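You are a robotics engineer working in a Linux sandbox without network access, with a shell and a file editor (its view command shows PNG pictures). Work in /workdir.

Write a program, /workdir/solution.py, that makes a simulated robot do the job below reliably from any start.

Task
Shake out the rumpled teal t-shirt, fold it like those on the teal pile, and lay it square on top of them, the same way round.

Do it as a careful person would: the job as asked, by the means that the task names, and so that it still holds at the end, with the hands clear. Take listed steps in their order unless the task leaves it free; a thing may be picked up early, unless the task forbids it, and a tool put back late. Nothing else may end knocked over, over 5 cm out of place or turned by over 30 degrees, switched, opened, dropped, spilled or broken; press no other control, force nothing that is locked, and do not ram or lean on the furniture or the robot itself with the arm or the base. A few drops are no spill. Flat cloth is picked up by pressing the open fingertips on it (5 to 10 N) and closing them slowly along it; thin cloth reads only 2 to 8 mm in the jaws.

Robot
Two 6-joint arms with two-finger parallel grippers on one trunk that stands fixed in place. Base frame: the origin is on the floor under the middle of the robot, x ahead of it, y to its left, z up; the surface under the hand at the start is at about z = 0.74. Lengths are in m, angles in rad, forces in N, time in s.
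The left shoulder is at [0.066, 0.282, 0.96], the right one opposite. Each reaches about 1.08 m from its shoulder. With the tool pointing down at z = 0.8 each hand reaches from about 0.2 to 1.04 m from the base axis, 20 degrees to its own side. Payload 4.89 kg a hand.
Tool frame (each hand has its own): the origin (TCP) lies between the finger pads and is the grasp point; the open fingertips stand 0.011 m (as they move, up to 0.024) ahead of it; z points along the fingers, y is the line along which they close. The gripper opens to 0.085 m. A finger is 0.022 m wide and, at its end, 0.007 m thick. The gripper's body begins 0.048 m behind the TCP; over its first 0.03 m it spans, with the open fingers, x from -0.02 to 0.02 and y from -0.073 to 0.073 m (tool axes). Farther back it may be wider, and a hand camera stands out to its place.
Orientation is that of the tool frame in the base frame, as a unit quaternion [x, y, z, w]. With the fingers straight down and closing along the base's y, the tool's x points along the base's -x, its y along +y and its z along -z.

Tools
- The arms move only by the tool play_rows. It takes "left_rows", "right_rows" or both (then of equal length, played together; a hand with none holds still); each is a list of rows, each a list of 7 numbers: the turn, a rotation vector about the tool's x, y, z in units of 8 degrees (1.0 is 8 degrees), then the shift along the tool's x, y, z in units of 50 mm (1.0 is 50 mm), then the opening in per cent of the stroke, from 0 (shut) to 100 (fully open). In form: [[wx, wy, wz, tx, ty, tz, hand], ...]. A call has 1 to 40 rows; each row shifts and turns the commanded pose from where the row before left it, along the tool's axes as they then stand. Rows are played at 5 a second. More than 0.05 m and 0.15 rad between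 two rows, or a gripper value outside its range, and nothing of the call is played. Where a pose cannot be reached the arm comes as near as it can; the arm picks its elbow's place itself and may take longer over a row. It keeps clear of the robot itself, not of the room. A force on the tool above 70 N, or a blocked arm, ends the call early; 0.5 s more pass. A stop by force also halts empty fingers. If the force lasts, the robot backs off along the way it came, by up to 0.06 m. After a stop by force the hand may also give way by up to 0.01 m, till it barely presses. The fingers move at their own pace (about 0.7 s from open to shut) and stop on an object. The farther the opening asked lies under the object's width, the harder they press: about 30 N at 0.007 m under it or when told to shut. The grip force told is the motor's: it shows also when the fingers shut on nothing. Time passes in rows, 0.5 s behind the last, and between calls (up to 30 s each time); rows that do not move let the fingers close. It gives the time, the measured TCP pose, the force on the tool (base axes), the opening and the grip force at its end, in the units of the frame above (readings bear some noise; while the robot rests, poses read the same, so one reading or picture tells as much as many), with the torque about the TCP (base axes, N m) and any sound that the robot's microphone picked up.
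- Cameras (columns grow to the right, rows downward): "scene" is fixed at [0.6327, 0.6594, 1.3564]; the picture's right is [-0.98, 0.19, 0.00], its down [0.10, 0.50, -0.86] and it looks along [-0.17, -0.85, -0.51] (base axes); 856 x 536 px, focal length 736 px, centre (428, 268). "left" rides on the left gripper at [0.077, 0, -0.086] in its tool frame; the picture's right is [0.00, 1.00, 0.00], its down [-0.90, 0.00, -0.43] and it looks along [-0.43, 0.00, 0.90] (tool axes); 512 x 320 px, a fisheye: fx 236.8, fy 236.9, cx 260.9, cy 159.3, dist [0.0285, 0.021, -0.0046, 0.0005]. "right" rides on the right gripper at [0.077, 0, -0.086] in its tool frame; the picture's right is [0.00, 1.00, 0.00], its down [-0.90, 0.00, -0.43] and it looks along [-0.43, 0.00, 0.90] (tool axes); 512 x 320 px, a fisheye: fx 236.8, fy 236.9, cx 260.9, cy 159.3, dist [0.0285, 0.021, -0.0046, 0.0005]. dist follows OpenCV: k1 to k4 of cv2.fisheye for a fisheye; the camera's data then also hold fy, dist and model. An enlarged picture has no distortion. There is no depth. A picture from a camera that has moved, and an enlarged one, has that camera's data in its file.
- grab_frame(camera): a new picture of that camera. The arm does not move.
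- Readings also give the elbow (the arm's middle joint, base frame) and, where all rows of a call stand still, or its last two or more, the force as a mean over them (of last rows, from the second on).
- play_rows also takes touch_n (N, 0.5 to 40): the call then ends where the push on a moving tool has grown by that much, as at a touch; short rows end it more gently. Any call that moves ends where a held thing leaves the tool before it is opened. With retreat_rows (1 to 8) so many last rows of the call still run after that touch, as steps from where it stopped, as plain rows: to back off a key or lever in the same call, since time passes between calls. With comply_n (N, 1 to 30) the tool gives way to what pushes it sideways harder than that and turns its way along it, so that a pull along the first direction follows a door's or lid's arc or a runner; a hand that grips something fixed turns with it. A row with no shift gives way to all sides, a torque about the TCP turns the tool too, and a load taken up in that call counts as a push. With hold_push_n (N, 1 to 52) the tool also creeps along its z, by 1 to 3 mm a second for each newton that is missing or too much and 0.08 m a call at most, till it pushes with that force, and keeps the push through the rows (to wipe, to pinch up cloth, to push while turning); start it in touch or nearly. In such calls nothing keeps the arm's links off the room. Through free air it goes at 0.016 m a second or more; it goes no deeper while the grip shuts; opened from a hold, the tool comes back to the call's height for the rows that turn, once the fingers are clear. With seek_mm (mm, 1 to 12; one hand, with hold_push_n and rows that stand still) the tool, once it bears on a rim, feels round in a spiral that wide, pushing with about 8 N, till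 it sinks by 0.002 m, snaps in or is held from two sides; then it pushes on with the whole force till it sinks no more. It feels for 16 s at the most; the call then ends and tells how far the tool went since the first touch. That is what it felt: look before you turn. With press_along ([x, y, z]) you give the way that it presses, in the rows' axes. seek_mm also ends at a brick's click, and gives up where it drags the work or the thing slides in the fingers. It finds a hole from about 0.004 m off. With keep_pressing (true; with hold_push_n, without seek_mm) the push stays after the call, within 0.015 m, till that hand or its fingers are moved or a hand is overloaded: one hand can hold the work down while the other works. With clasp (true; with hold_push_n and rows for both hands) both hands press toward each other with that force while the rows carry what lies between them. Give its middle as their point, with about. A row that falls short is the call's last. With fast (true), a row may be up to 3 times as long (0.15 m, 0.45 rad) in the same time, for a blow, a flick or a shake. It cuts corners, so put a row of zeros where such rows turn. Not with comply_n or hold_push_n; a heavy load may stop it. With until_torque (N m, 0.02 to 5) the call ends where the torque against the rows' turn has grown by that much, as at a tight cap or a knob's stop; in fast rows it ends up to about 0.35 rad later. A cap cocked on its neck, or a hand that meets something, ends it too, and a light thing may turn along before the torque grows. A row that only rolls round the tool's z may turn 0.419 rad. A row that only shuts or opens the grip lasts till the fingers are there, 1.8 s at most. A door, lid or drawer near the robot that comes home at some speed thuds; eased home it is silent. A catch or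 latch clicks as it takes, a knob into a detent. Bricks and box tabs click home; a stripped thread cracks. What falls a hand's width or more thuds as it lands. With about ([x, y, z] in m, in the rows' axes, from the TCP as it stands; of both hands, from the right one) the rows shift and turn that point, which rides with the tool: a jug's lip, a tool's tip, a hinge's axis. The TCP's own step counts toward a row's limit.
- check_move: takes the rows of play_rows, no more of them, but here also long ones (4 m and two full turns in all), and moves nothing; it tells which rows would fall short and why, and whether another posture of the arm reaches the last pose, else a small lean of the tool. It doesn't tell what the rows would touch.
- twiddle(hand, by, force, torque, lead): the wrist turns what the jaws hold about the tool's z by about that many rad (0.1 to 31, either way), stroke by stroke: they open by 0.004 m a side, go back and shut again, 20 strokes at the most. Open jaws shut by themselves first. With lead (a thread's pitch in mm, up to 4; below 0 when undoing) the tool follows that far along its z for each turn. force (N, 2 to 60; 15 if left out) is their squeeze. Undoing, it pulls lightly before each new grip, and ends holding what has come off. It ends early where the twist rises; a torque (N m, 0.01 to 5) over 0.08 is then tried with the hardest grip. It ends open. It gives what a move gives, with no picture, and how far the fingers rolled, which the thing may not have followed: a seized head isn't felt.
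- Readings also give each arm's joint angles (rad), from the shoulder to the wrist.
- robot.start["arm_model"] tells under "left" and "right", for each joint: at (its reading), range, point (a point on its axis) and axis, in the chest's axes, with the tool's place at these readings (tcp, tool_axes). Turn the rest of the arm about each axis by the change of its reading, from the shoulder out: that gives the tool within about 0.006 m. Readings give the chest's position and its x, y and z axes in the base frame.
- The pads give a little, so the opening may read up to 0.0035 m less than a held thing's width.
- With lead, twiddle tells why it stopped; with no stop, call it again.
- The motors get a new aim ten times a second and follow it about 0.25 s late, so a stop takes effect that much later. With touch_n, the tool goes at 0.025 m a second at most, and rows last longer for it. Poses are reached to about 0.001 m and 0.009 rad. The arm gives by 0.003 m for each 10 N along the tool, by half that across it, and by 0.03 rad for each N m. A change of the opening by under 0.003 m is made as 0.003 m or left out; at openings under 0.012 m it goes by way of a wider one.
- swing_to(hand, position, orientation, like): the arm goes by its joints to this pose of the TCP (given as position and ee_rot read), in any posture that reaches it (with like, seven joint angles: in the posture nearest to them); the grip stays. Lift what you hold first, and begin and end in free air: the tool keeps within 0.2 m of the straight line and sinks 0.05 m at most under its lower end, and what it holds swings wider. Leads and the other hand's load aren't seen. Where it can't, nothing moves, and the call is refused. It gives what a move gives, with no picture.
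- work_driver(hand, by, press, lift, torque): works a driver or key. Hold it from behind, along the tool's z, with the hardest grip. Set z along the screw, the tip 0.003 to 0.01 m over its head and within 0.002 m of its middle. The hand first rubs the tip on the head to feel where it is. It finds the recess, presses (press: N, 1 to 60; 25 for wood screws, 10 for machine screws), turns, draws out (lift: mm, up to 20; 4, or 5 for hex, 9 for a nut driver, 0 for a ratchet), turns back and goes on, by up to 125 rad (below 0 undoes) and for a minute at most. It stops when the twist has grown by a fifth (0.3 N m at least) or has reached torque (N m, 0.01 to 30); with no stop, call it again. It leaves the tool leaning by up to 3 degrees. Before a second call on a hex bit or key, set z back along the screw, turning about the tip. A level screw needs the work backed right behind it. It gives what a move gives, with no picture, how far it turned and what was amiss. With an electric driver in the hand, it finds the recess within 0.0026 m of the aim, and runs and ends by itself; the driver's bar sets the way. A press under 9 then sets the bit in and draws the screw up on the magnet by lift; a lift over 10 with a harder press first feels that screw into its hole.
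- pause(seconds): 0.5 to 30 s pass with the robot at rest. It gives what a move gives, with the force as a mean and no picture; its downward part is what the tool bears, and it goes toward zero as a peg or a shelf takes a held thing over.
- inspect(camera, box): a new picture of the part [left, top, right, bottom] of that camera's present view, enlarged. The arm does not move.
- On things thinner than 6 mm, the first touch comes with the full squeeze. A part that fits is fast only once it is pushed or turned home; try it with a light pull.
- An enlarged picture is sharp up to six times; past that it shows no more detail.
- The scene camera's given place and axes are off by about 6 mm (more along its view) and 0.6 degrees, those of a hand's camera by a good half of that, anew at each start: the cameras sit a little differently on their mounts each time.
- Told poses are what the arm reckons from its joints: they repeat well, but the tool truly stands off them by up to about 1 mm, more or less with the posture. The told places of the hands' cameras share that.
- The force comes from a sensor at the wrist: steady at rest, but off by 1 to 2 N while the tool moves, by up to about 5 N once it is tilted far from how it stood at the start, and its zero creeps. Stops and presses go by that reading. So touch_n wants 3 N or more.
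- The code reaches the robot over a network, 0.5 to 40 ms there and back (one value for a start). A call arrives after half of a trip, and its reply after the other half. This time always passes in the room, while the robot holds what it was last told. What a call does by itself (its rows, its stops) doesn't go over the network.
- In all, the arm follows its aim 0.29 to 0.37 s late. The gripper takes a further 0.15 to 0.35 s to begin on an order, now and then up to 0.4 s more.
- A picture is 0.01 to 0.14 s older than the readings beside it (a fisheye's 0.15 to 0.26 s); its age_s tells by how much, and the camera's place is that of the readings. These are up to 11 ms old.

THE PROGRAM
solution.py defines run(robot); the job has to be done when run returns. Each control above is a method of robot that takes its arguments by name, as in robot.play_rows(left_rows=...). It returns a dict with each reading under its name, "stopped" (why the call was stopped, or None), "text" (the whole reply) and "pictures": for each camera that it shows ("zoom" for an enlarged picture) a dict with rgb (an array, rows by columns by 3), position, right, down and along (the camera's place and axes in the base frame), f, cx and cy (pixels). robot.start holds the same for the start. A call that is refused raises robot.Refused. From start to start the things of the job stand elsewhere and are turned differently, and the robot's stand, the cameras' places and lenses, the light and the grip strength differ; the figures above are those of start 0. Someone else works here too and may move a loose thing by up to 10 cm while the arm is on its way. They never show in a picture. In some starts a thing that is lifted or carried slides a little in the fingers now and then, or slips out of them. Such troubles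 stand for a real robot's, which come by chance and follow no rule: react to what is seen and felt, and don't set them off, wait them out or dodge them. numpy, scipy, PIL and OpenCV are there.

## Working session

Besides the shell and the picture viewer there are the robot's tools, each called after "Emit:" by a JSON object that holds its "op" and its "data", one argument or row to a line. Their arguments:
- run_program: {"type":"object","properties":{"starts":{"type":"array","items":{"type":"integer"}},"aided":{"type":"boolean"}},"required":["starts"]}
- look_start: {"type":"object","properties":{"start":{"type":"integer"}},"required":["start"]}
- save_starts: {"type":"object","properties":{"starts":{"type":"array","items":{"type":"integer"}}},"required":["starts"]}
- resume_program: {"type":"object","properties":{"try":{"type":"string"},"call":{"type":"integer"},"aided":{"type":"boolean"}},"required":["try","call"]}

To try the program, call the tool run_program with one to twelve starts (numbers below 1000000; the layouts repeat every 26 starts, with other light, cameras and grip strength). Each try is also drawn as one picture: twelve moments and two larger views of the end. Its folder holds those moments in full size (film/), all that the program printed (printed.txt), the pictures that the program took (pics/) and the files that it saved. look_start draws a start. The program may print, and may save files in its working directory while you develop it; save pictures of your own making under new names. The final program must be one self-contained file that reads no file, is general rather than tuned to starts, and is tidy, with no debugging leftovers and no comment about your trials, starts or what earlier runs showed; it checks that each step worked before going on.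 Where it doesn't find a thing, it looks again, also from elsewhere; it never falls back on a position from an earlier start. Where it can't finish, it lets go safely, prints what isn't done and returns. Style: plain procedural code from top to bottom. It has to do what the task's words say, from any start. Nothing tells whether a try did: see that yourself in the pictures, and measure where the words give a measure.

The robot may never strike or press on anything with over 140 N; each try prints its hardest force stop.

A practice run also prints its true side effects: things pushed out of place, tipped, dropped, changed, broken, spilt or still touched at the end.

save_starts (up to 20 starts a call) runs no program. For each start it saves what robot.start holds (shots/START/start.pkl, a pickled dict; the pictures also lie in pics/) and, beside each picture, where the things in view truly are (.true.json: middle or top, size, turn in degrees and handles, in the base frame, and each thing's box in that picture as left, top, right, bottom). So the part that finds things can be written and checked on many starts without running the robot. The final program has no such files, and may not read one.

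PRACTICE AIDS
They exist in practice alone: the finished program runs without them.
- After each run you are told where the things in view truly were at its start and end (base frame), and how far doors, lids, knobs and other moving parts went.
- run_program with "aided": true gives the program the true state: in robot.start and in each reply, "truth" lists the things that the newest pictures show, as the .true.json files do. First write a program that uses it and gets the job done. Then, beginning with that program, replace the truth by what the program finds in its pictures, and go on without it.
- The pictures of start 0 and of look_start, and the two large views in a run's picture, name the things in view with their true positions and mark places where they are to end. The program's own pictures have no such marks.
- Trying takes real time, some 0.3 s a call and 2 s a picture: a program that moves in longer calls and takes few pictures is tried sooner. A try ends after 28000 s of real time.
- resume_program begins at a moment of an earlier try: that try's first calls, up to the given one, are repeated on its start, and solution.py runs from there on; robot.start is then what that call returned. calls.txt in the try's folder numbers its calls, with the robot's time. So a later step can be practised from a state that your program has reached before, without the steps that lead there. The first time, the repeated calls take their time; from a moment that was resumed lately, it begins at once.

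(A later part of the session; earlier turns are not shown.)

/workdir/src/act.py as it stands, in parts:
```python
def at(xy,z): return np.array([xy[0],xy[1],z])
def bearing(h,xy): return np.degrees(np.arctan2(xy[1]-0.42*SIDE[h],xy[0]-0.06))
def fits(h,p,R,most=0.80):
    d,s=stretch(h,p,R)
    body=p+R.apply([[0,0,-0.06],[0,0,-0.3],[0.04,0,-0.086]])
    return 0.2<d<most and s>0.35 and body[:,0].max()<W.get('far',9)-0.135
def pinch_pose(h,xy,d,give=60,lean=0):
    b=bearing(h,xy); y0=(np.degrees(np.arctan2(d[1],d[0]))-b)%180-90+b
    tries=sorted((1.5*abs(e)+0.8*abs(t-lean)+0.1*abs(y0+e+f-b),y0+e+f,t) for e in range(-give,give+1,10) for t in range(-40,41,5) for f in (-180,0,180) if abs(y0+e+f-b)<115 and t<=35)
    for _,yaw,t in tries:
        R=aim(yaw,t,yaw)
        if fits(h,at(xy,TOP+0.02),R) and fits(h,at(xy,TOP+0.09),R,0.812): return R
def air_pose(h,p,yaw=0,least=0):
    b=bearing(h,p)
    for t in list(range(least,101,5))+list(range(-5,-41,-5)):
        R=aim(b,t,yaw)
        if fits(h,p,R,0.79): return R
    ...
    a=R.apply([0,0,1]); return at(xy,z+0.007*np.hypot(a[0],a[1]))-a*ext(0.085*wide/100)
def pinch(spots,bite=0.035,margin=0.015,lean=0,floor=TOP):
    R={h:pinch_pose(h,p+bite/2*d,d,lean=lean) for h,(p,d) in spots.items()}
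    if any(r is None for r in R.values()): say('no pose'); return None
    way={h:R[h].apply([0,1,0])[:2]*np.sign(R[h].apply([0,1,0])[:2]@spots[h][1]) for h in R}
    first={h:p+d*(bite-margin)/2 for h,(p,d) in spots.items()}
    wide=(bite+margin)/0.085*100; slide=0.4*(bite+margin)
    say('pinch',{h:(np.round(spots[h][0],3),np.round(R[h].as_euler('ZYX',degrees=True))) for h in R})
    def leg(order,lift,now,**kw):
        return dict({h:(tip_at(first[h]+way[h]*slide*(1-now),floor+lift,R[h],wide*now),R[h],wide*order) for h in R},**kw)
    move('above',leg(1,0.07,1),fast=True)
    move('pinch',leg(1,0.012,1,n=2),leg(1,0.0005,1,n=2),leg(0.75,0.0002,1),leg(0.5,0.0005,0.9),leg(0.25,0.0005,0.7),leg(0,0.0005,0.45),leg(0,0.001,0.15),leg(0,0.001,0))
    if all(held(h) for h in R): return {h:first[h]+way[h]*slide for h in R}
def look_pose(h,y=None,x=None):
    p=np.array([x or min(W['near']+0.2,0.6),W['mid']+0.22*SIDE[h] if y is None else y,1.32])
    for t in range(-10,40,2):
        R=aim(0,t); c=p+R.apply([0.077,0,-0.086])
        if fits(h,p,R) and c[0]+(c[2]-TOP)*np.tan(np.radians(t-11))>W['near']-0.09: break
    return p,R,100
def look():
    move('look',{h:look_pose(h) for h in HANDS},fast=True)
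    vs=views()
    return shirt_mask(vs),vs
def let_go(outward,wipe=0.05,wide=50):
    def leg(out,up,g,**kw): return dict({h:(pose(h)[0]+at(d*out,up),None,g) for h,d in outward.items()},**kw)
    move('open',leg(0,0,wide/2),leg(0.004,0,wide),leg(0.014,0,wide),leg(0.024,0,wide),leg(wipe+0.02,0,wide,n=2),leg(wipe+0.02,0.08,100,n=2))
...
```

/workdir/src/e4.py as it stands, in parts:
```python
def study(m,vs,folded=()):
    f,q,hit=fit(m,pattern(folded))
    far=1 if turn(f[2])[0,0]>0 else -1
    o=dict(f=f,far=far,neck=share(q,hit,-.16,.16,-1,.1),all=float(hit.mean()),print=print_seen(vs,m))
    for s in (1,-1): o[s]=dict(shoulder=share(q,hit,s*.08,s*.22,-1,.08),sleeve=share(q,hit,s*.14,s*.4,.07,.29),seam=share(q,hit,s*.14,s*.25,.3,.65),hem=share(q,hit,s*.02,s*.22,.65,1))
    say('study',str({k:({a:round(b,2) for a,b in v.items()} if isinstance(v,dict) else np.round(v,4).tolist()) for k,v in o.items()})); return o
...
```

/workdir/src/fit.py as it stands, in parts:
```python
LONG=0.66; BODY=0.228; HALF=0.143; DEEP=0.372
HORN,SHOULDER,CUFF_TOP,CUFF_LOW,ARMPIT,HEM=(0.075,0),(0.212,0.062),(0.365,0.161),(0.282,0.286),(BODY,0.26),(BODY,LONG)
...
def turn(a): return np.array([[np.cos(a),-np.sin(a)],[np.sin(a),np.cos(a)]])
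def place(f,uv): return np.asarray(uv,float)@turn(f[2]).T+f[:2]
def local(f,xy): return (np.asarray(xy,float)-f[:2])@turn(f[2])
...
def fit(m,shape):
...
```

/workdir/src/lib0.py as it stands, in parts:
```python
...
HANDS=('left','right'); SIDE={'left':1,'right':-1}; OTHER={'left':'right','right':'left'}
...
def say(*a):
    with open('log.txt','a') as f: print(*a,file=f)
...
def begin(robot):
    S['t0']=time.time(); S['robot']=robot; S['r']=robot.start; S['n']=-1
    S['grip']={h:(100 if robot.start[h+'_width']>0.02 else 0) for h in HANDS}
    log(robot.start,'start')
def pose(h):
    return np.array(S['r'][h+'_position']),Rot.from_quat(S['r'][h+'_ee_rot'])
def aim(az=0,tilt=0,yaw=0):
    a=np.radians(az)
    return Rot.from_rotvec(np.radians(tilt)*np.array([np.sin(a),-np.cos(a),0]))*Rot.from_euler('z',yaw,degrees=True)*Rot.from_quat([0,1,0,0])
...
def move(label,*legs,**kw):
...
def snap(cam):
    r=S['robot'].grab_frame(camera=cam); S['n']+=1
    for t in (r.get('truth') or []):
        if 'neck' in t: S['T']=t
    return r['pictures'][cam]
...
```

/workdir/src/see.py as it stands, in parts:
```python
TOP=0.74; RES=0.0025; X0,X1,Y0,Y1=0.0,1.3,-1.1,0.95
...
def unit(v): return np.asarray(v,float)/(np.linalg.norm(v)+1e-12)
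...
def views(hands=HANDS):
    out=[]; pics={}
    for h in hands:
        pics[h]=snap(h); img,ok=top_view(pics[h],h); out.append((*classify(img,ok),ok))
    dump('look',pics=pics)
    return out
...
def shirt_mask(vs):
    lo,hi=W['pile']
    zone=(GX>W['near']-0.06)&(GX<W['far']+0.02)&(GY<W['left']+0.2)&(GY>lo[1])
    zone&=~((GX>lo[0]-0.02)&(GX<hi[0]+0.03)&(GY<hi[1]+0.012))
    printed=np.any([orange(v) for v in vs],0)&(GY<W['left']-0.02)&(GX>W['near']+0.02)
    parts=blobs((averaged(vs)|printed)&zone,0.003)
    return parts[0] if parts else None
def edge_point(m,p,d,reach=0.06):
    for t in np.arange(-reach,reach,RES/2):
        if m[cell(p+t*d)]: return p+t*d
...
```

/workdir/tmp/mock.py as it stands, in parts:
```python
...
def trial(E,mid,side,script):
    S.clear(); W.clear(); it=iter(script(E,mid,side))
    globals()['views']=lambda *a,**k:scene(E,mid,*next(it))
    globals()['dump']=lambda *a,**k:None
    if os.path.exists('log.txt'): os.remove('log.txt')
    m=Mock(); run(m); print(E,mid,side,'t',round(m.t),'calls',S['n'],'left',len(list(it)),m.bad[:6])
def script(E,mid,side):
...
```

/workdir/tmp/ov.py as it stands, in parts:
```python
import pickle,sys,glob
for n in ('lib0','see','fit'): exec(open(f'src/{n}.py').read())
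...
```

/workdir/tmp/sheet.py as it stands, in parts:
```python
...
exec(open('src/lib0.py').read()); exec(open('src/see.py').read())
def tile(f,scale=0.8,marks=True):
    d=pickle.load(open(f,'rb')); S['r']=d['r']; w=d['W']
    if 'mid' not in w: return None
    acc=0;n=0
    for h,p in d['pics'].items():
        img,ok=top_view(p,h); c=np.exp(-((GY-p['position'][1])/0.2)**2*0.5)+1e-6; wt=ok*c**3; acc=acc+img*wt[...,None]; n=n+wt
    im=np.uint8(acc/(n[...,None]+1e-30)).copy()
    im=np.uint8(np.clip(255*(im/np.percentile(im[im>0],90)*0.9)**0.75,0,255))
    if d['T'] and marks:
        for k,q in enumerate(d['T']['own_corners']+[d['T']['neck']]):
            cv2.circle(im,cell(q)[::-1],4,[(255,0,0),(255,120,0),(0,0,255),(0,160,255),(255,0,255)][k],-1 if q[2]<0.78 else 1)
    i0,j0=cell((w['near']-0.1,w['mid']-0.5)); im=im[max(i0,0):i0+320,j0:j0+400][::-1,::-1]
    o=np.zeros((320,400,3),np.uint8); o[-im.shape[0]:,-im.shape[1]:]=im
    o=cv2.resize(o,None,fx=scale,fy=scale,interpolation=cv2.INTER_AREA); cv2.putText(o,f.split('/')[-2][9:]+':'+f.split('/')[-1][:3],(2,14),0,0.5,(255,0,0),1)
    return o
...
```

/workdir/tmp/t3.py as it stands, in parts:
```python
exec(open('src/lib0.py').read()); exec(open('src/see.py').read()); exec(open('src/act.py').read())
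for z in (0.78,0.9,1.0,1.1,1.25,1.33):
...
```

```bash
cd /workdir && python3 - <<'E'
s=open('src/act.py').read()
s=s.replace("""    return 0.2<d<most and s>0.35 and body[:,0].max()<W.get('far',9)-0.135""",
"""    low=p+R.apply([[0.11,0.025,-0.065],[0.11,-0.025,-0.065],[0,0.07,-0.05],[0,-0.07,-0.05],[-0.08,0,-0.13]])
    return 0.2<d<most and s>0.35 and body[:,0].max()<W.get('far',9)-0.135 and low[:,2].min()>TOP+0.008""")
s=s.replace("def pinch(spots,bite=0.035,margin=0.015,lean=0,floor=TOP):\n    R={h:pinch_pose(h,p+bite/2*d,d,lean=lean) for h,(p,d) in spots.items()}",
"def pinch(spots,bite=0.035,margin=0.015,floor=TOP,yaws={}):\n    R={h:pinch_pose(h,p+bite/2*d,d,like=yaws.get(h)) for h,(p,d) in spots.items()}")
s=s.replace("def pinch_pose(h,xy,d,give=60,lean=0):\n    b=bearing(h,xy); y0","def pinch_pose(h,xy,d,give=60,like=None):\n    b=bearing(h,xy) if like is None else like; y0")
s=s.replace("abs(t-lean)","abs(t)")
s+='''def yaw_of(R):
    z=R.apply([0,0,1]); axis=np.cross(z,[0,0,-1]); n=np.linalg.norm(axis)
    y=(Rot.from_rotvec(axis/(n+1e-12)*np.arctan2(n,-z[2]))*R).apply([0,1,0])
    return np.degrees(np.arctan2(-y[0],y[1]))
def reach_to(points,yaws,least=0,**kw):
    o={h:(p,air_pose(h,p,yaws[h],least),0) for h,p in points.items()}
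    for h in o:
        if o[h][1] is None: say('out of reach',h,o[h][0])
    return dict(o,**kw)
def radius(h,p): return np.hypot(p[0]-0.06,p[1]-0.42*SIDE[h])
'''
open('src/act.py','w').write(s)
s=open('src/fit.py').read().replace('LONG=0.66','LONG=0.675'); open('src/fit.py','w').write(s)
s=open('src/e4.py').read(); open('src/study.py','w').write(s[:s.index('def run')])
E
cat > src/e5.py <<'E'
def far_fold():
    vs=views(); m=shirt_mask(vs)
    o=max((study(m,vs,(s,)) for s in (1,-1)),key=lambda o:o['all']); f=o['f']; s=o['far']
    across,down=s*turn(f[2])[:,0],turn(f[2])[:,1]
    cuff=edge_point(m,place(f,(s*0.33,0.14)),down); v=local(f,edge_point(m,place(f,(s*0.18,LONG)),-down))[1]
    hem=edge_point(m,place(f,(s*BODY,v-0.016)),-across)
    a,b=('left','right') if cuff[1]>hem[1] else ('right','left')
    got=pinch({a:(cuff,down),b:(hem,-across)},bite=0.03,yaws={b:90*SIDE[b]})
    yaws={h:yaw_of(pose(h)[1]) for h in HANDS}
    def over(k,**kw):
        o={}
        for h,p in got.items():
            u,v=local(f,p); arm=abs(u)-HALF
            o[h]=at(place(f,(s*(HALF+arm-k*(2*arm-0.006)),v)),TOP+0.034+(1-abs(2*k-1))*arm*0.85)
        return reach_to(o,yaws,**kw)
    move('fold',over(0.25,n=3),over(0.5,n=3),over(0.75,n=3),over(1,n=3))
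    snap('scene')
    let_go({a:-across,b:-across},wipe=0.035,wide=30)
    return f
def hem_fold(f):
    m,vs=look(); across,down=turn(f[2]).T
    v=local(f,edge_point(m,place(f,(0,LONG)),-down))[1]
    sides=[edge_point(m,place(f,(s*HALF,v-0.04)),-s*across)-s*across*0.025 for s in (1,-1)]
    ends=sorted((edge_point(m,p+0.04*down,-down) for p in sides),key=lambda p:p[0])
    near=min(HANDS,key=lambda h:max(radius(k,p-t*down) for k,p in zip((h,OTHER[h]),ends) for t in (0,0.58)))
    got=pinch({near:(ends[0],-down),OTHER[near]:(ends[1],-down)},bite=0.03,yaws={h:0 for h in HANDS})
    yaws={h:yaw_of(pose(h)[1]) for h in HANDS}
    def over(k,z,**kw):
        return reach_to({h:at(p-down*k*(2*(local(f,p)[1]-DEEP)),TOP+z) for h,p in got.items()},yaws,15,step=0.04,**kw)
    move('hem',over(0.15,0.12),over(0.45,0.2),over(0.65,0.19),over(1,0.045))
    snap('scene')
    let_go({h:-down for h in HANDS},wipe=0.035,wide=30)
def flip(f,shift):
    m,vs=look(); across,down=turn(f[2]).T
    v=local(f,edge_point(m,place(f,(0,DEEP)),-down))[1]
    ends=sorted((edge_point(m,place(f,(s*HALF,v-0.016)),-s*across) for s in (1,-1)),key=lambda p:p[0])
    way=np.sign(-down[1]); near='right' if way>0 else 'left'; d=unit(ends[1]-ends[0])
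    got=pinch({near:(ends[0],d),OTHER[near]:(ends[1],-d)},bite=0.03,yaws={h:-90*way for h in HANDS})
    span=np.linalg.norm(got['left']-got['right'])+0.006; c=(got['left']+got['right'])/2; a0=np.arctan2(*(got['left']-got['right'])[::-1])
    yaw0={h:yaw_of(pose(h)[1]) for h in HANDS}
    def bar(c,z,a,least,**kw):
        return reach_to({h:at(c+SIDE[h]*span/2*np.array([np.cos(a),np.sin(a)]),z) for h in HANDS},{h:yaw0[h]+np.degrees(a-a0) for h in HANDS},least,**kw)
    lo,hi=W['pile']; y=(lo[1]+hi[1])/2+shift; x=lo[0]+0.025; top=TOP+0.45; up=c-down*0.2; start=np.array([x+0.40,y]); a1=np.pi/2
    move('flip',bar(c-down*0.03,TOP+0.15,a0,15,step=0.06),bar(up,top,a0,30,step=0.07),*[bar(up+(start-up)*k,top,a0+(a1-a0)*k,40,step=0.09) for k in (0.33,0.67,1)],fast=True)
    snap('scene')
    move('lay',bar(start-[0.19,0],TOP+0.25,a1,35,step=0.05),bar(np.array([x+0.04,y]),TOP+0.11,a1,25,step=0.05),bar(np.array([x,y]),TOP+0.075,a1,20,n=2),fast=True)
    snap('scene')
    let_go({h:np.array([0,SIDE[h]]) for h in HANDS},wipe=0.03)
    return x,y
def run(robot):
    begin(robot)
    W.update({'pile':(np.array([0.3625,-0.7425]),np.array([0.715,-0.445])),'near':0.2975,'left':0.4075,'right':-0.445,'mid':-0.019,'far':0.9975})
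    f=far_fold()
    hem_fold(f)
    x,y=flip(f,0.2)
    h='right'
    move('look',{h:look_pose(h,y),'left':look_pose('left')},fast=True); views(); snap('scene')
    got=pinch({h:(np.array([x+0.15,y-0.143]),np.array([0,1.0]))},bite=0.04,margin=0.02,floor=TOP+0.039)
    p=pose(h)[0]
    move('slide',{h:(p+[0,-0.02,0.015],None,0),'step':0.015},{h:(p+[0,-0.21,0.015],None,0),'step':0.025},{h:(p+[0,-0.22,0.008],None,0)})
    snap('scene')
    let_go({h:np.array([0,-1.0])},wipe=0.02)
    move('look',{h:look_pose(h,y-0.2)},fast=True); views([h]); snap('scene')
E
cat > mk.sh <<'E'
cd /workdir; cat src/lib0.py src/see.py src/fit.py src/act.py src/study.py src/$1.py > solution.py && python3 -c "import solution"
E
sh mk.sh e5; cat > tmp/mock5.py <<'E'
exec(open('/workdir/tmp/mock.py').read().split("if __name__")[0])
def script5(E,mid,side):
    yield from list(script(E,mid,side))[5:]
    yield from list(script(E,mid,side))[5:6]
trial(0.2975,-0.019,-1,script5); print(open('log.txt').read()[-5000:])
E
python3 tmp/mock5.py | cut -c1-190
```

```text
0.2975 -0.019 -1 t 47 calls 28 left 0 []
  0 start t=0 R0 | l [0.55, 0.3, 1.08] F[0, 0, 0] w0.08499999999999999 g0 | r [0.55, -0.3, 1.08] F[0, 0, 0] w0.08499999999999999 g0
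study {'f': [0.4602, 0.3108, 3.1413], 'far': -1, 'neck': 0.9762, 'all': 0.9728, 'print': 0.0, 1: {'shoulder': 0.98, 'sleeve': 0.99, 'seam': 0.99, 'hem': 0.97}, -1: {'shoulder': 0.97, 'sleeve
study {'f': [0.4592, -0.382, 6.2821], 'far': 1, 'neck': 0.6491, 'all': 0.534, 'print': 0.0, 1: {'shoulder': 0.26, 'sleeve': 0.08, 'seam': 0.36, 'hem': 0.38}, -1: {'shoulder': 0.7, 'sleeve': 
pinch {'left': (array([0.79 , 0.173]), array([180.,   0., 180.])), 'right': (array([ 0.688, -0.349]), array([ 90.,   0., 180.]))}
  1 above[4] t=1.3 R0 | l [0.79, 0.166, 0.832] F[0, 0, 0] w0.04499999999999999 g0 | r [0.681, -0.349, 0.832] F[0, 0, 0] w0.04499999999999999 g0
  2 pinch[10] t=3.8 R0 | l [0.79, 0.148, 0.765] F[0, 0, 0] w0.004 g0 | r [0.663, -0.349, 0.765] F[0, 0, 0] w0.004 g0
  3 fold[12] t=6.7 R0 | l [0.422, 0.148, 0.774] F[0, 0, 0] w0.004 g0 | r [0.55, -0.349, 0.774] F[0, 0, 0] w0.004 g0
  5 open[8] t=8.8 R0 | l [0.367, 0.148, 0.854] F[0, 0, 0] w0.08499999999999999 g0 | r [0.495, -0.349, 0.854] F[0, 0, 0] w0.08499999999999999 g0
  6 look[4] t=10.1 R0 | l [0.498, 0.201, 1.32] F[0, 0, 0] w0.08499999999999999 g0 | r [0.497, -0.239, 1.32] F[0, 0, 0] w0.08499999999999999 g0
pinch {'left': (array([ 0.342, -0.365]), array([ 180.,    0., -180.])), 'right': (array([ 0.578, -0.365]), array([ 180.,    0., -180.]))}
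  7 above[6] t=11.8 R0 | l [0.342, -0.358, 0.832] F[0, 0, 0] w0.04499999999999999 g0 | r [0.578, -0.358, 0.832] F[0, 0, 0] w0.04499999999999999 g0
  8 pinch[10] t=14.3 R0 | l [0.342, -0.34, 0.765] F[0, 0, 0] w0.004 g0 | r [0.578, -0.34, 0.765] F[0, 0, 0] w0.004 g0
  9 hem[19] t=18.6 R0 | l [0.342, 0.218, 0.785] F[0, 0, 0] w0.004 g0 | r [0.578, 0.218, 0.785] F[0, 0, 0] w0.004 g0
 11 open[8] t=20.7 R0 | l [0.342, 0.273, 0.865] F[0, 0, 0] w0.08499999999999999 g0 | r [0.578, 0.273, 0.865] F[0, 0, 0] w0.08499999999999999 g0
 12 look[5] t=22.2 R0 | l [0.498, 0.201, 1.32] F[0, 0, 0] w0.08499999999999999 g0 | r [0.497, -0.239, 1.32] F[0, 0, 0] w0.08499999999999999 g0
pinch {'right': (array([ 0.317, -0.045]), array([ 90.,   0., 180.])), 'left': (array([ 0.603, -0.045]), array([ 90.,   0., 180.]))}
 13 above[4] t=23.5 R0 | l [0.596, -0.045, 0.832] F[0, 0, 0] w0.04499999999999999 g0 | r [0.325, -0.045, 0.832] F[0, 0, 0] w0.04499999999999999 g0
 14 pinch[10] t=26.0 R0 | l [0.578, -0.045, 0.765] F[0, 0, 0] w0.004 g0 | r [0.343, -0.045, 0.765] F[0, 0, 0] w0.004 g0
 15 flip[19] t=30.3 R0 | l [0.788, -0.273, 1.19] F[0, 0, 0] w0.004 g0 | r [0.787, -0.514, 1.19] F[0, 0, 0] w0.004 g0
 17 lay[13] t=33.4 R0 | l [0.387, -0.273, 0.815] F[0, 0, 0] w0.004 g0 | r [0.387, -0.514, 0.815] F[0, 0, 0] w0.004 g0
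 19 open[8] t=35.5 R0 | l [0.387, -0.223, 0.895] F[0, 0, 0] w0.08499999999999999 g0 | r [0.387, -0.564, 0.895] F[0, 0, 0] w0.08499999999999999 g0
 20 look[5] t=37.0 R0 | l [0.497, 0.201, 1.32] F[0, 0, 0] w0.08499999999999999 g0 | r [0.498, -0.394, 1.32] F[0, 0, 0] w0.08499999999999999 g0
pinch {'right': (array([ 0.538, -0.537]), array([-180.,    0., -180.]))}
 22 above[4] t=38.3 R0 | l [0.497, 0.201, 1.32] F[0, 0, 0] w0.08499999999999999 g0 | r [0.538, -0.527, 0.868] F[0, 0, 0] w0.05999999999999999 g0
 23 pinch[10] t=40.8 R0 | l [0.497, 0.201, 1.32] F[0, 0, 0] w0.08499999999999999 g0 | r [0.538, -0.503, 0.804] F[0, 0, 0] w0.004 g0
 24 slide[11] t=43.5 R0 | l [0.497, 0.201, 1.32] F[0, 0, 0] w0.08499999999999999 g0 | r [0.538, -0.723, 0.812] F[0, 0, 0] w0.004 g0
 26 open[8] t=45.6 R0 | l [0.497, 0.201, 1.32] F[0, 0, 0] w0.08499999999999999 g0 | r [0.538, -0.763, 0.892] F[0, 0, 0] w0.08499999999999999 g0
 27 look[4] t=46.9 R0 | l [0.497, 0.201, 1.32] F[0, 0, 0] w0.08499999999999999 g0 | r [0.498, -0.594, 1.32] F[0, 0, 0] w0.08499999999999999 g0
```

Emit:
{"op": "resume_program", "data": {
  "try": "009_start13",
  "call": 61,
  "aided": true
}}

```text
start 13: the program ran to its end; ended at 176 s after 37 calls; force stops 0; side effects: none; picture: runs/010_start13/film.png
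truly, at the start (base frame, m): teal t-shirt middle [0.525, -0.085, 0.785], its own corners (two of the hem, then the upper outer ends) [[0.528, -0.097, 0.795], [0.602, -0.045, 0.741], [0.551, -0.091, 0.741], [0.482, 0.033, 0.741]], the middle of its top edge [0.517, -0.047, 0.744], 13% lying open; folded teal t-shirt middle [0.541, -0.584, 0.769], turned -89.0 degrees; folded teal t-shirt middle [0.558, -0.579, 0.749], turned -91.0 degrees
truly, at the end (base frame, m): teal t-shirt middle [0.54, -0.55, 0.782], its own corners (two of the hem, then the upper outer ends) [[0.632, -0.425, 0.794], [0.617, -0.657, 0.808], [0.646, -0.646, 0.78], [0.63, -0.411, 0.752]], the middle of its top edge [0.732, -0.541, 0.767], 34% lying open
```

```bash
cd /workdir; ls -t runs | head -3
```

```text
010_start13
009_start3
009_start22
```

```bash
cd /workdir && ls runs/010_start13/pics | grep scene.png | tr '\n' ' '; sed -i 's/w\[.mid.\]-0.5)); im=im\[max(i0,0):i0+320,j0:j0+400\]/w["mid"]-0.5-SH)); im=im[max(i0,0):i0+320,max(j0,0):j0+400]/; s/^def tile/SH=float(os.environ.get("SH",0))\ndef tile/' tmp/sheet.py; sed -i 's/^import pickle,sys,glob$/import pickle,sys,glob,os/' tmp/ov.py; SH=0.27 python3 tmp/sheet.py 010 1: 1.2; cut -c1-210 runs/010_start13/log.txt
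```

```text
087_scene.png 096_scene.png 106_scene.png 108_scene.png 113_scene.png 117_scene.png 121_scene.png   0 start t=117.7 R0 | l [0.497, 0.203, 1.321] F[-0.7, -0.2, -0.5] w0.0851 g0.1 | r [0.497, -0.24, 1.32] F[0.1, -0.4, 0.0] w0.0851 g0.1
      T [[0.674, -0.365, 0.742], [0.384, -0.368, 0.745], [0.438, 0.162, 0.745], [0.763, 0.176, 0.742]] [0.412, 0.286, 0.742] 0.76
study {'f': [0.4107, 0.2974, 3.2141], 'far': -1, 'neck': 0.6804, 'all': 0.6998, 'print': 0.0, 1: {'shoulder': 0.3, 'sleeve': 0.0, 'seam': 0.49, 'hem': 0.92}, -1: {'shoulder': 0.95, 'sleeve': 0.8, 'seam': 0.89, 
study {'f': [0.5102, 0.3009, 3.1885], 'far': -1, 'neck': 0.2236, 'all': 0.4636, 'print': 0.0, 1: {'shoulder': 0.22, 'sleeve': 0.0, 'seam': 0.48, 'hem': 0.92}, -1: {'shoulder': 0.03, 'sleeve': 0.09, 'seam': 0.97
pinch {'left': (array([0.75, 0.18]), array([-176.,    0.,  180.])), 'right': (array([ 0.683, -0.346]), array([ 94.,   0., 180.]))}
  3 above[4] t=120.3 R6 | l [0.749, 0.171, 0.831] F[0.8, -0.1, 0.0] w0.0452 g0.1 | r [0.675, -0.343, 0.832] F[-0.1, -0.1, 0.2] w0.0452 g0.1
      T [[0.674, -0.365, 0.742], [0.384, -0.368, 0.745], [0.438, 0.162, 0.745], [0.763, 0.176, 0.742]] [0.412, 0.286, 0.742] 0.76
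  4 pinch[10] t=124.6 R42 | l [0.753, 0.156, 0.766] F[0.1, 1.0, 2.8] w0.0032 g23.0 | r [0.659, -0.348, 0.766] F[-0.5, 0.5, 5.6] w0.0029 g22.1
      T [[0.66, -0.354, 0.741], [0.392, -0.37, 0.745], [0.44, 0.16, 0.745], [0.764, 0.157, 0.744]] [0.416, 0.283, 0.742] 0.74
  5 fold[12] t=127.6 R76 | l [0.384, 0.127, 0.775] F[0.9, -0.3, 1.5] w0.0036 g22.8 | r [0.55, -0.355, 0.772] F[0.5, 0.0, 1.1] w0.0029 g23.1
      T [[0.551, -0.36, 0.747], [0.392, -0.37, 0.745], [0.43, 0.16, 0.745], [0.395, 0.129, 0.752]] [0.404, 0.283, 0.742] 0.51
  7 open[8] t=131.0 R113 | l [0.33, 0.123, 0.854] F[0.3, 0.0, -0.6] w0.0851 g0.1 | r [0.495, -0.359, 0.853] F[0.1, -0.3, 0.2] w0.0851 g0.1
      T [[0.511, -0.362, 0.762], [0.375, -0.367, 0.746], [0.381, 0.155, 0.745], [0.342, 0.136, 0.774]] [0.347, 0.277, 0.742] 0.47
  8 look[4] t=133.3 R117 | l [0.497, 0.2, 1.32] F[-0.1, 0.1, -0.8] w0.0851 g0.0 | r [0.498, -0.24, 1.32] F[0.0, -0.2, 0.3] w0.0851 g0.0
      T [[0.511, -0.362, 0.762], [0.375, -0.367, 0.746], [0.381, 0.155, 0.745], [0.342, 0.136, 0.774]] [0.347, 0.277, 0.742] 0.47
pinch {'left': (array([ 0.329, -0.39 ]), array([-176.,    0., -180.])), 'right': (array([ 0.536, -0.37 ]), array([-176.,    0., -180.]))}
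 11 above[6] t=135.2 R122 | l [0.37, -0.244, 0.946] F[1.2, 0.6, -1.0] w0.0452 g0.2 | r [0.529, -0.344, 0.914] F[0.5, -0.3, -0.3] w0.0452 g0.1
      T [[0.511, -0.362, 0.762], [0.375, -0.367, 0.746], [0.381, 0.155, 0.745], [0.342, 0.136, 0.774]] [0.347, 0.277, 0.742] 0.47
      > left hand out of reach, approached as far as the arm can: row 5 (row 5: the arm would meet the other arm; short by 0.055 m and 0.017 rad)
 12 pinch[13] t=136.2 R124 | l [0.365, -0.259, 0.929] F[1.1, -0.1, -0.4] w0.0452 g0.0 | r [0.53, -0.348, 0.886] F[0.2, 0.0, 0.2] w0.0452 g0.1
      T [[0.511, -0.362, 0.762], [0.375, -0.367, 0.746], [0.381, 0.155, 0.745], [0.342, 0.136, 0.774]] [0.347, 0.277, 0.742] 0.47
      > left hand out of reach, approached as far as the arm can: row 1 (row 1: the arm would meet the other arm; short by 0.023 m and 0.0 rad)
 13 hem[18] t=137.6 R126 | l [0.351, -0.266, 0.906] F[0.4, 0.8, -0.7] w0.0 g13.8 | r [0.53, -0.333, 0.881] F[-0.3, -0.5, 0.5] w0.0 g18.5
      T [[0.511, -0.362, 0.762], [0.375, -0.367, 0.746], [0.381, 0.155, 0.745], [0.342, 0.136, 0.774]] [0.347, 0.277, 0.742] 0.47
      > right hand out of reach, approached as far as the arm can: row 1 (row 1: the arm would meet the other arm; short by 0.014 m and 0.035 rad)
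 15 open[8] t=141.1 R130 | l [0.347, -0.21, 0.986] F[1.3, 0.7, -0.3] w0.0851 g0.1 | r [0.526, -0.277, 0.961] F[-0.2, 0.1, 0.3] w0.0851 g0.0
      T [[0.511, -0.362, 0.762], [0.375, -0.367, 0.746], [0.381, 0.155, 0.745], [0.342, 0.136, 0.774]] [0.347, 0.277, 0.742] 0.47
 16 look[4] t=143.3 R132 | l [0.496, 0.198, 1.321] F[0.3, 0.5, -0.8] w0.0851 g0.1 | r [0.497, -0.238, 1.32] F[0.0, -0.7, 0.0] w0.0851 g0.0
      T [[0.511, -0.362, 0.762], [0.375, -0.367, 0.746], [0.381, 0.155, 0.745], [0.342, 0.136, 0.774]] [0.347, 0.277, 0.742] 0.47
pinch {'right': (array([ 0.274, -0.13 ]), array([ 94.,   0., 180.])), 'left': (array([ 0.531, -0.111]), array([ 94.,   0., 180.]))}
 19 above[5] t=145.9 R137 | l [0.523, -0.11, 0.831] F[0.1, -0.3, -0.6] w0.0452 g0.1 | r [0.281, -0.126, 0.832] F[0.4, -0.3, -0.2] w0.0452 g0.0
      T [[0.511, -0.362, 0.762], [0.375, -0.367, 0.746], [0.381, 0.155, 0.745], [0.342, 0.136, 0.774]] [0.347, 0.277, 0.742] 0.47
 20 pinch[10] t=149.6 R174 | l [0.508, -0.113, 0.768] F[1.9, 1.0, 6.4] w0.0044 g23.0 | r [0.298, -0.128, 0.768] F[-5.9, -0.3, 11.1] w0.0044 g7.6
      T [[0.515, -0.356, 0.759], [0.371, -0.366, 0.745], [0.381, 0.153, 0.745], [0.344, 0.132, 0.773]] [0.347, 0.276, 0.742] 0.47
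 21 flip[17] t=154.1 R244 | l [0.789, -0.289, 1.184] F[1.6, 3.8, 4.3] w0.0044 g22.7 | r [0.788, -0.501, 1.186] F[0.0, 0.5, -0.3] w0.0029 g23.3
      T [[0.848, -0.305, 0.965], [0.872, -0.477, 0.934], [0.737, -0.45, 0.861], [0.74, -0.365, 0.868]] [0.733, -0.369, 0.764] 0.12
 23 lay[13] t=157.3 R286 | l [0.387, -0.289, 0.815] F[1.6, 0.8, -0.3] w0.0044 g22.4 | r [0.388, -0.501, 0.815] F[2.0, 0.1, 2.2] w0.0029 g22.6
      T [[0.602, -0.261, 0.749], [0.627, -0.441, 0.808], [0.657, -0.458, 0.78], [0.623, -0.359, 0.763]] [0.732, -0.371, 0.743] 0.29
 25 open[8] t=160.6 R315 | l [0.387, -0.238, 0.895] F[2.2, 1.0, 0.3] w0.0847 g0.1 | r [0.388, -0.551, 0.894] F[0.1, -0.5, 0.2] w0.0851 g0.0
      T [[0.604, -0.261, 0.75], [0.626, -0.44, 0.81], [0.657, -0.458, 0.78], [0.623, -0.359, 0.763]] [0.732, -0.371, 0.743] 0.3
 26 look[5] t=163.1 R317 | l [0.496, 0.2, 1.322] F[0.2, 0.0, -0.8] w0.0847 g0.0 | r [0.496, -0.393, 1.32] F[0.8, 0.2, 0.1] w0.0851 g0.1
      T [[0.604, -0.261, 0.75], [0.626, -0.44, 0.81], [0.657, -0.458, 0.78], [0.623, -0.359, 0.763]] [0.732, -0.371, 0.743] 0.3
pinch {'right': (array([ 0.538, -0.537]), array([-180.,    0., -180.]))}
 30 above[4] t=165.5 R323 | l [0.496, 0.2, 1.322] F[0.0, 0.2, -0.9] w0.0847 g0.1 | r [0.538, -0.525, 0.867] F[0.1, 0.2, 0.5] w0.06 g0.1
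      T [[0.604, -0.261, 0.75], [0.626, -0.44, 0.81], [0.657, -0.458, 0.78], [0.623, -0.359, 0.763]] [0.732, -0.371, 0.743] 0.3
 31 pinch[10] t=168.7 R358 | l [0.496, 0.2, 1.322] F[0.5, -0.5, -0.4] w0.0847 g0.1 | r [0.538, -0.505, 0.809] F[1.7, -6.7, 13.1] w0.0055 g16.8
      T [[0.604, -0.261, 0.75], [0.619, -0.462, 0.805], [0.657, -0.457, 0.78], [0.623, -0.359, 0.763]] [0.732, -0.371, 0.743] 0.29
 32 slide[11] t=171.5 R402 | l [0.496, 0.2, 1.322] F[0.5, 0.2, -0.4] w0.0847 g0.0 | r [0.537, -0.722, 0.811] F[0.7, 2.6, 2.8] w0.0051 g16.0
      T [[0.632, -0.425, 0.794], [0.614, -0.662, 0.815], [0.645, -0.646, 0.78], [0.63, -0.411, 0.752]] [0.732, -0.54, 0.767] 0.34
 34 open[8] t=174.8 R434 | l [0.496, 0.2, 1.322] F[0.0, 0.4, -0.4] w0.0847 g0.0 | r [0.537, -0.762, 0.89] F[-0.1, 0.3, 0.5] w0.0851 g0.1
      T [[0.632, -0.425, 0.794], [0.617, -0.657, 0.808], [0.646, -0.646, 0.78], [0.63, -0.411, 0.752]] [0.732, -0.541, 0.767] 0.34
 35 look[4] t=176.2 R435 | l [0.496, 0.199, 1.321] F[0.6, -0.8, -1.0] w0.0847 g0.0 | r [0.499, -0.595, 1.319] F[0.8, -0.7, -0.2] w0.0851 g0.1
      T [[0.632, -0.425, 0.794], [0.617, -0.657, 0.808], [0.646, -0.646, 0.78], [0.63, -0.411, 0.752]] [0.732, -0.541, 0.767] 0.34
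```

View /workdir/tmp/m1.png

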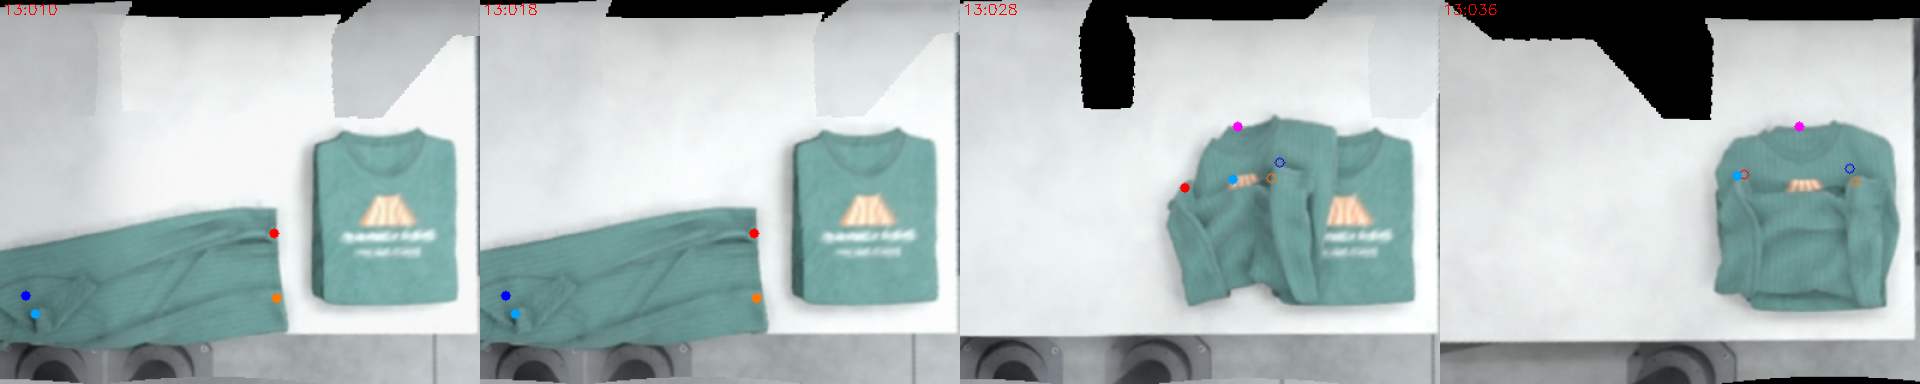

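```bash
cd /workdir && cat > src/arm.py <<'E'
def at(xy,z): return np.array([xy[0],xy[1],z])
def bearing(h,xy): return np.degrees(np.arctan2(xy[1]-0.42*SIDE[h],xy[0]-0.06))
def radius(h,p): return np.hypot(p[0]-0.06,p[1]-0.42*SIDE[h])
def joints(h,p,R):
    base=np.array([0.06,0.42*SIDE[h],0.96]); z=R.apply([0,0,1]); wrist=p-0.242*z; w=wrist-base
    phi=np.arctan2(w[1],w[0])+SIDE[h]*np.arcsin(min(1,0.134/np.hypot(w[0],w[1])))
    n=np.array([-np.sin(phi),np.cos(phi),0]); a=np.cross(z,n); lean=np.linalg.norm(a); out=0.134*SIDE[h]*n
    inner=wrist-0.1*a/lean; line=inner+out-base; d=np.linalg.norm(line)
    along=np.clip((d*d+0.425**2-0.392**2)/(2*d),0,0.425)
    elbow=base+(along*line+np.sqrt(0.425**2-along**2)*np.cross(line,n))/d
    return np.array([p,wrist,inner,inner+out,elbow,elbow-out,base-out]),d,lean
def fits(h,p,R,most=0.80):
    _,d,lean=joints(h,p,R)
    body=p+R.apply([[0,0,-0.06],[0,0,-0.3],[0.04,0,-0.086]])
    low=p+R.apply([[0.11,0.025,-0.065],[0.11,-0.025,-0.065],[0,0.07,-0.05],[0,-0.07,-0.05],[-0.08,0,-0.13]])
    return 0.2<d<most and lean>0.35 and body[:,0].max()<W.get('far',9)-0.135 and low[:,2].min()>TOP+0.008
def skeleton(h,p,R):
    j=joints(h,p,R)[0]; t=np.linspace(0,1,7)[:,None,None]
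    return np.vstack([(j[:-1]+t*(j[1:]-j[:-1])).reshape(-1,3),p+R.apply([0.065,0,-0.086])])
def gap(a,b): return float(np.sqrt(((a[:,None]-b)**2).sum(-1).min()))
def choose(points,options,room=0.16):
    good={h:[(c,R,skeleton(h,points[h],R)) for c,R in options[h][:30]] for h in points}
    if not all(good.values()): return None
    if len(good)==1: return {h:good[h][0][1] for h in good}
    a,b=min(((a,b) for a in good['left'] for b in good['right']),key=lambda k:k[0][0]+k[1][0]+2000*max(0,room-gap(k[0][2],k[1][2])))
    return {'left':a[1],'right':b[1]} if gap(a[2],b[2])>0.125 else None
def ranked(tries,test,most=30):
    out=[]
    for cost,R in sorted(tries,key=lambda t:t[0]):
        R=aim(*R)
        if test(R): out.append((cost,R))
        if len(out)==most: break
    return out
def pinch_options(h,xy,d,like=None,lean=0,floor=TOP):
    b=bearing(h,xy) if like is None else like; y0=(np.degrees(np.arctan2(d[1],d[0]))-b)%180-90+b
    tries=[(1.5*abs(e)+0.8*abs(t-lean*np.cos(np.radians(y0+e+f+90*SIDE[h])))+0.1*abs(y0+e+f-b),(y0+e+f,t,y0+e+f)) for e in range(-60,61,10) for t in range(-40,36,5) for f in (-180,0,180) if abs(y0+e+f-b)<115]
    return ranked(tries,lambda R:fits(h,at(xy,floor+0.02),R) and fits(h,at(xy,floor+0.08),R,0.812))
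def air_options(h,p,yaw,like,most=0.80):
    tries=[]
    for az in range(-180,180,15):
        for t in range(0 if az==0 else 10,101,10):
            z=np.r_[np.sin(np.radians(t))*np.array([np.cos(np.radians(az)),np.sin(np.radians(az))]),-np.cos(np.radians(t))]
            tries.append((np.degrees(np.arccos(np.clip(z@like,-1,1))),(az,t,yaw)))
    return ranked(tries,lambda R:fits(h,p,R,most))
def pointing(az,tilt): return aim(az,tilt).apply([0,0,1])
def reach_to(points,yaws,likes,**kw):
    R=choose(points,{h:air_options(h,p,yaws[h],likes[h]) for h,p in points.items()})
    if R is None: say('out of reach',points); return None
    return dict({h:(p,R[h],0) for h,p in points.items()},**kw)
def yaw_of(R):
    z=R.apply([0,0,1]); axis=np.cross(z,[0,0,-1]); n=np.linalg.norm(axis)
    y=(Rot.from_rotvec(axis/(n+1e-12)*np.arctan2(n,-z[2]))*R).apply([0,1,0])
    return np.degrees(np.arctan2(-y[0],y[1]))
E
python3 - <<'E'
import re
s=open('/workdir/src/act.py').read()
s=s[s.index('def air_pose'):s.index('def yaw_of')]
s=s.replace("""def pinch(spots,bite=0.035,margin=0.015,floor=TOP,yaws={}):
    R={h:pinch_pose(h,p+bite/2*d,d,like=yaws.get(h)) for h,(p,d) in spots.items()}
    if any(r is None for r in R.values()): say('no pose'); return None
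""","""def pinch_poses(spots,floor=TOP,yaws={},lean=0):
    points={h:at(p+0.015*d,floor+0.02) for h,(p,d) in spots.items()}
    return choose(points,{h:pinch_options(h,points[h],spots[h][1],yaws.get(h),lean,floor) for h in spots})
def pinch(spots,bite=0.035,margin=0.015,floor=TOP,**kw):
    R=pinch_poses(spots,floor,**kw)
    if R is None: say('no pose'); return None
""")
open('/workdir/src/act.py','w').write(s)
E
cat > mk.sh <<'E'
cd /workdir; cat src/lib0.py src/see.py src/fit.py src/arm.py src/act.py src/study.py src/$1.py > solution.py && python3 -c "import solution"
E
cat > tmp/t4.py <<'E'
for n in ('lib0','see','fit','arm','act'): exec(open(f'src/{n}.py').read())
R=aim(0,0,4)
for l,r in [((0.365,-0.259,0.929),(0.53,-0.348,0.886)),((0.37,-0.244,0.946),(0.529,-0.344,0.914)),((0.351,-0.266,0.906),(0.53,-0.333,0.881))]:
    print(gap(skeleton('left',np.array(l),R),skeleton('right',np.array(r),R)))
print(joints('left',np.array([0.5901,0.3073,1.0765]),aim()))
say=lambda *a:None
for E,mid in [(0.44,0.12),(0.44,-0.17),(0.44,-0.02),(0.54,0.03),(0.49,0.19),(0.49,-0.02),(0.29,-0.02),(0.19,0.17)]:
  W['far']=E+0.7
  for way in (1,-1):
    o=[]
    for near in HANDS:
        x=max(E+0.02,0.3); y=mid-way*0.31; t=time.time()
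        spots={near:(np.array([x,y]),np.array([1.0,0])),OTHER[near]:(np.array([x+0.286,y]),np.array([-1.0,0]))}
        R=pinch_poses(spots,yaws={h:90*SIDE[h] for h in HANDS},lean=20)
        if R is None: o.append('nopinch'); continue
        pts={h:at(p+0.02*d+[0,way*0.56],TOP+0.045) for h,(p,d) in spots.items()}
        e=reach_to(pts,{h:yaw_of(R[h]) for h in R},{h:pointing(-90*SIDE[h],25) for h in HANDS})
        o.append(([(round(yaw_of(R[h])),round(np.degrees(np.arccos(-R[h].apply([0,0,1])[2])))) for h in HANDS],e and [round(np.degrees(np.arccos(-e[h][1].apply([0,0,1])[2]))) for h in HANDS],e and round(gap(*[skeleton(h,*e[h][:2]) for h in HANDS]),2),round(time.time()-t,2)))
    print(E,mid,way,o)
E
python3 tmp/t4.py
```

```text
0.100374883619212
0.10630553429250596
0.09897125360200834
(array([[0.5901    , 0.3073    , 1.0765    ],
       [0.5901    , 0.3073    , 1.3185    ],
       [0.49018146, 0.30326457, 1.3185    ],
       [0.48477398, 0.43715542, 1.3185    ],
       [0.0984739 , 0.42155385, 1.38325211],
       [0.10388137, 0.287663  , 1.38325211],
       [0.06540747, 0.28610915, 0.96      ]]), np.float64(0.5561020550334673), np.float64(1.0))
0.44 0.12 1 [([(90, 20), (-90, 20)], [20, 40], 0.19, 0.13), ([(90, 20), (-90, 20)], [20, 20], 0.2, 0.13)]
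0.44 0.12 -1 ['nopinch', ([(90, 20), (-90, 20)], [20, 20], 0.21, 0.13)]
0.44 -0.17 1 [([(90, 25), (-90, 20)], [20, 20], 0.21, 0.15), 'nopinch']
0.44 -0.17 -1 [([(90, 20), (-90, 20)], [20, 20], 0.2, 0.14), ([(90, 20), (-90, 20)], None, None, 0.11)]
0.44 -0.02 1 [([(90, 20), (-90, 20)], [20, 20], 0.22, 0.13), ([(90, 40), (-90, 20)], [20, 20], 0.2, 0.13)]
0.44 -0.02 -1 [([(90, 20), (-90, 25)], [20, 20], 0.2, 0.15), ([(90, 20), (-90, 20)], [20, 20], 0.22, 0.14)]
0.54 0.03 1 [([(90, 20), (-90, 20)], [20, 50], 0.19, 0.13), 'nopinch']
0.54 0.03 -1 ['nopinch', ([(90, 20), (-90, 20)], [30, 20], 0.2, 0.16)]
0.49 0.19 1 [([(90, 20), (-90, 20)], None, None, 0.11), ([(90, 20), (-90, 20)], [20, 30], 0.2, 0.14)]
0.49 0.19 -1 ['nopinch', ([(90, 20), (-100, 40)], [20, 20], 0.2, 0.11)]
0.49 -0.02 1 [([(90, 20), (-90, 20)], [20, 30], 0.22, 0.14), 'nopinch']
0.49 -0.02 -1 [([(90, 20), (-100, 40)], [20, 20], 0.2, 0.12), ([(90, 20), (-90, 20)], [30, 20], 0.2, 0.15)]
0.29 -0.02 1 [([(90, 20), (-90, 20)], [20, 20], 0.21, 0.14), ([(90, 20), (-90, 25)], [20, 20], 0.2, 0.15)]
0.29 -0.02 -1 [([(90, 15), (-90, 20)], [20, 20], 0.2, 0.15), ([(90, 20), (-90, 20)], [20, 20], 0.22, 0.14)]
0.19 0.17 1 [([(90, 20), (-90, 20)], [30, 30], 0.23, 0.14), ([(90, 20), (-90, 15)], [20, 30], 0.17, 0.13)]
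0.19 0.17 -1 [([(90, 30), (-110, 40)], [20, 20], 0.2, 0.11), ([(90, 20), (-90, 35)], [20, 20], 0.21, 0.13)]
```

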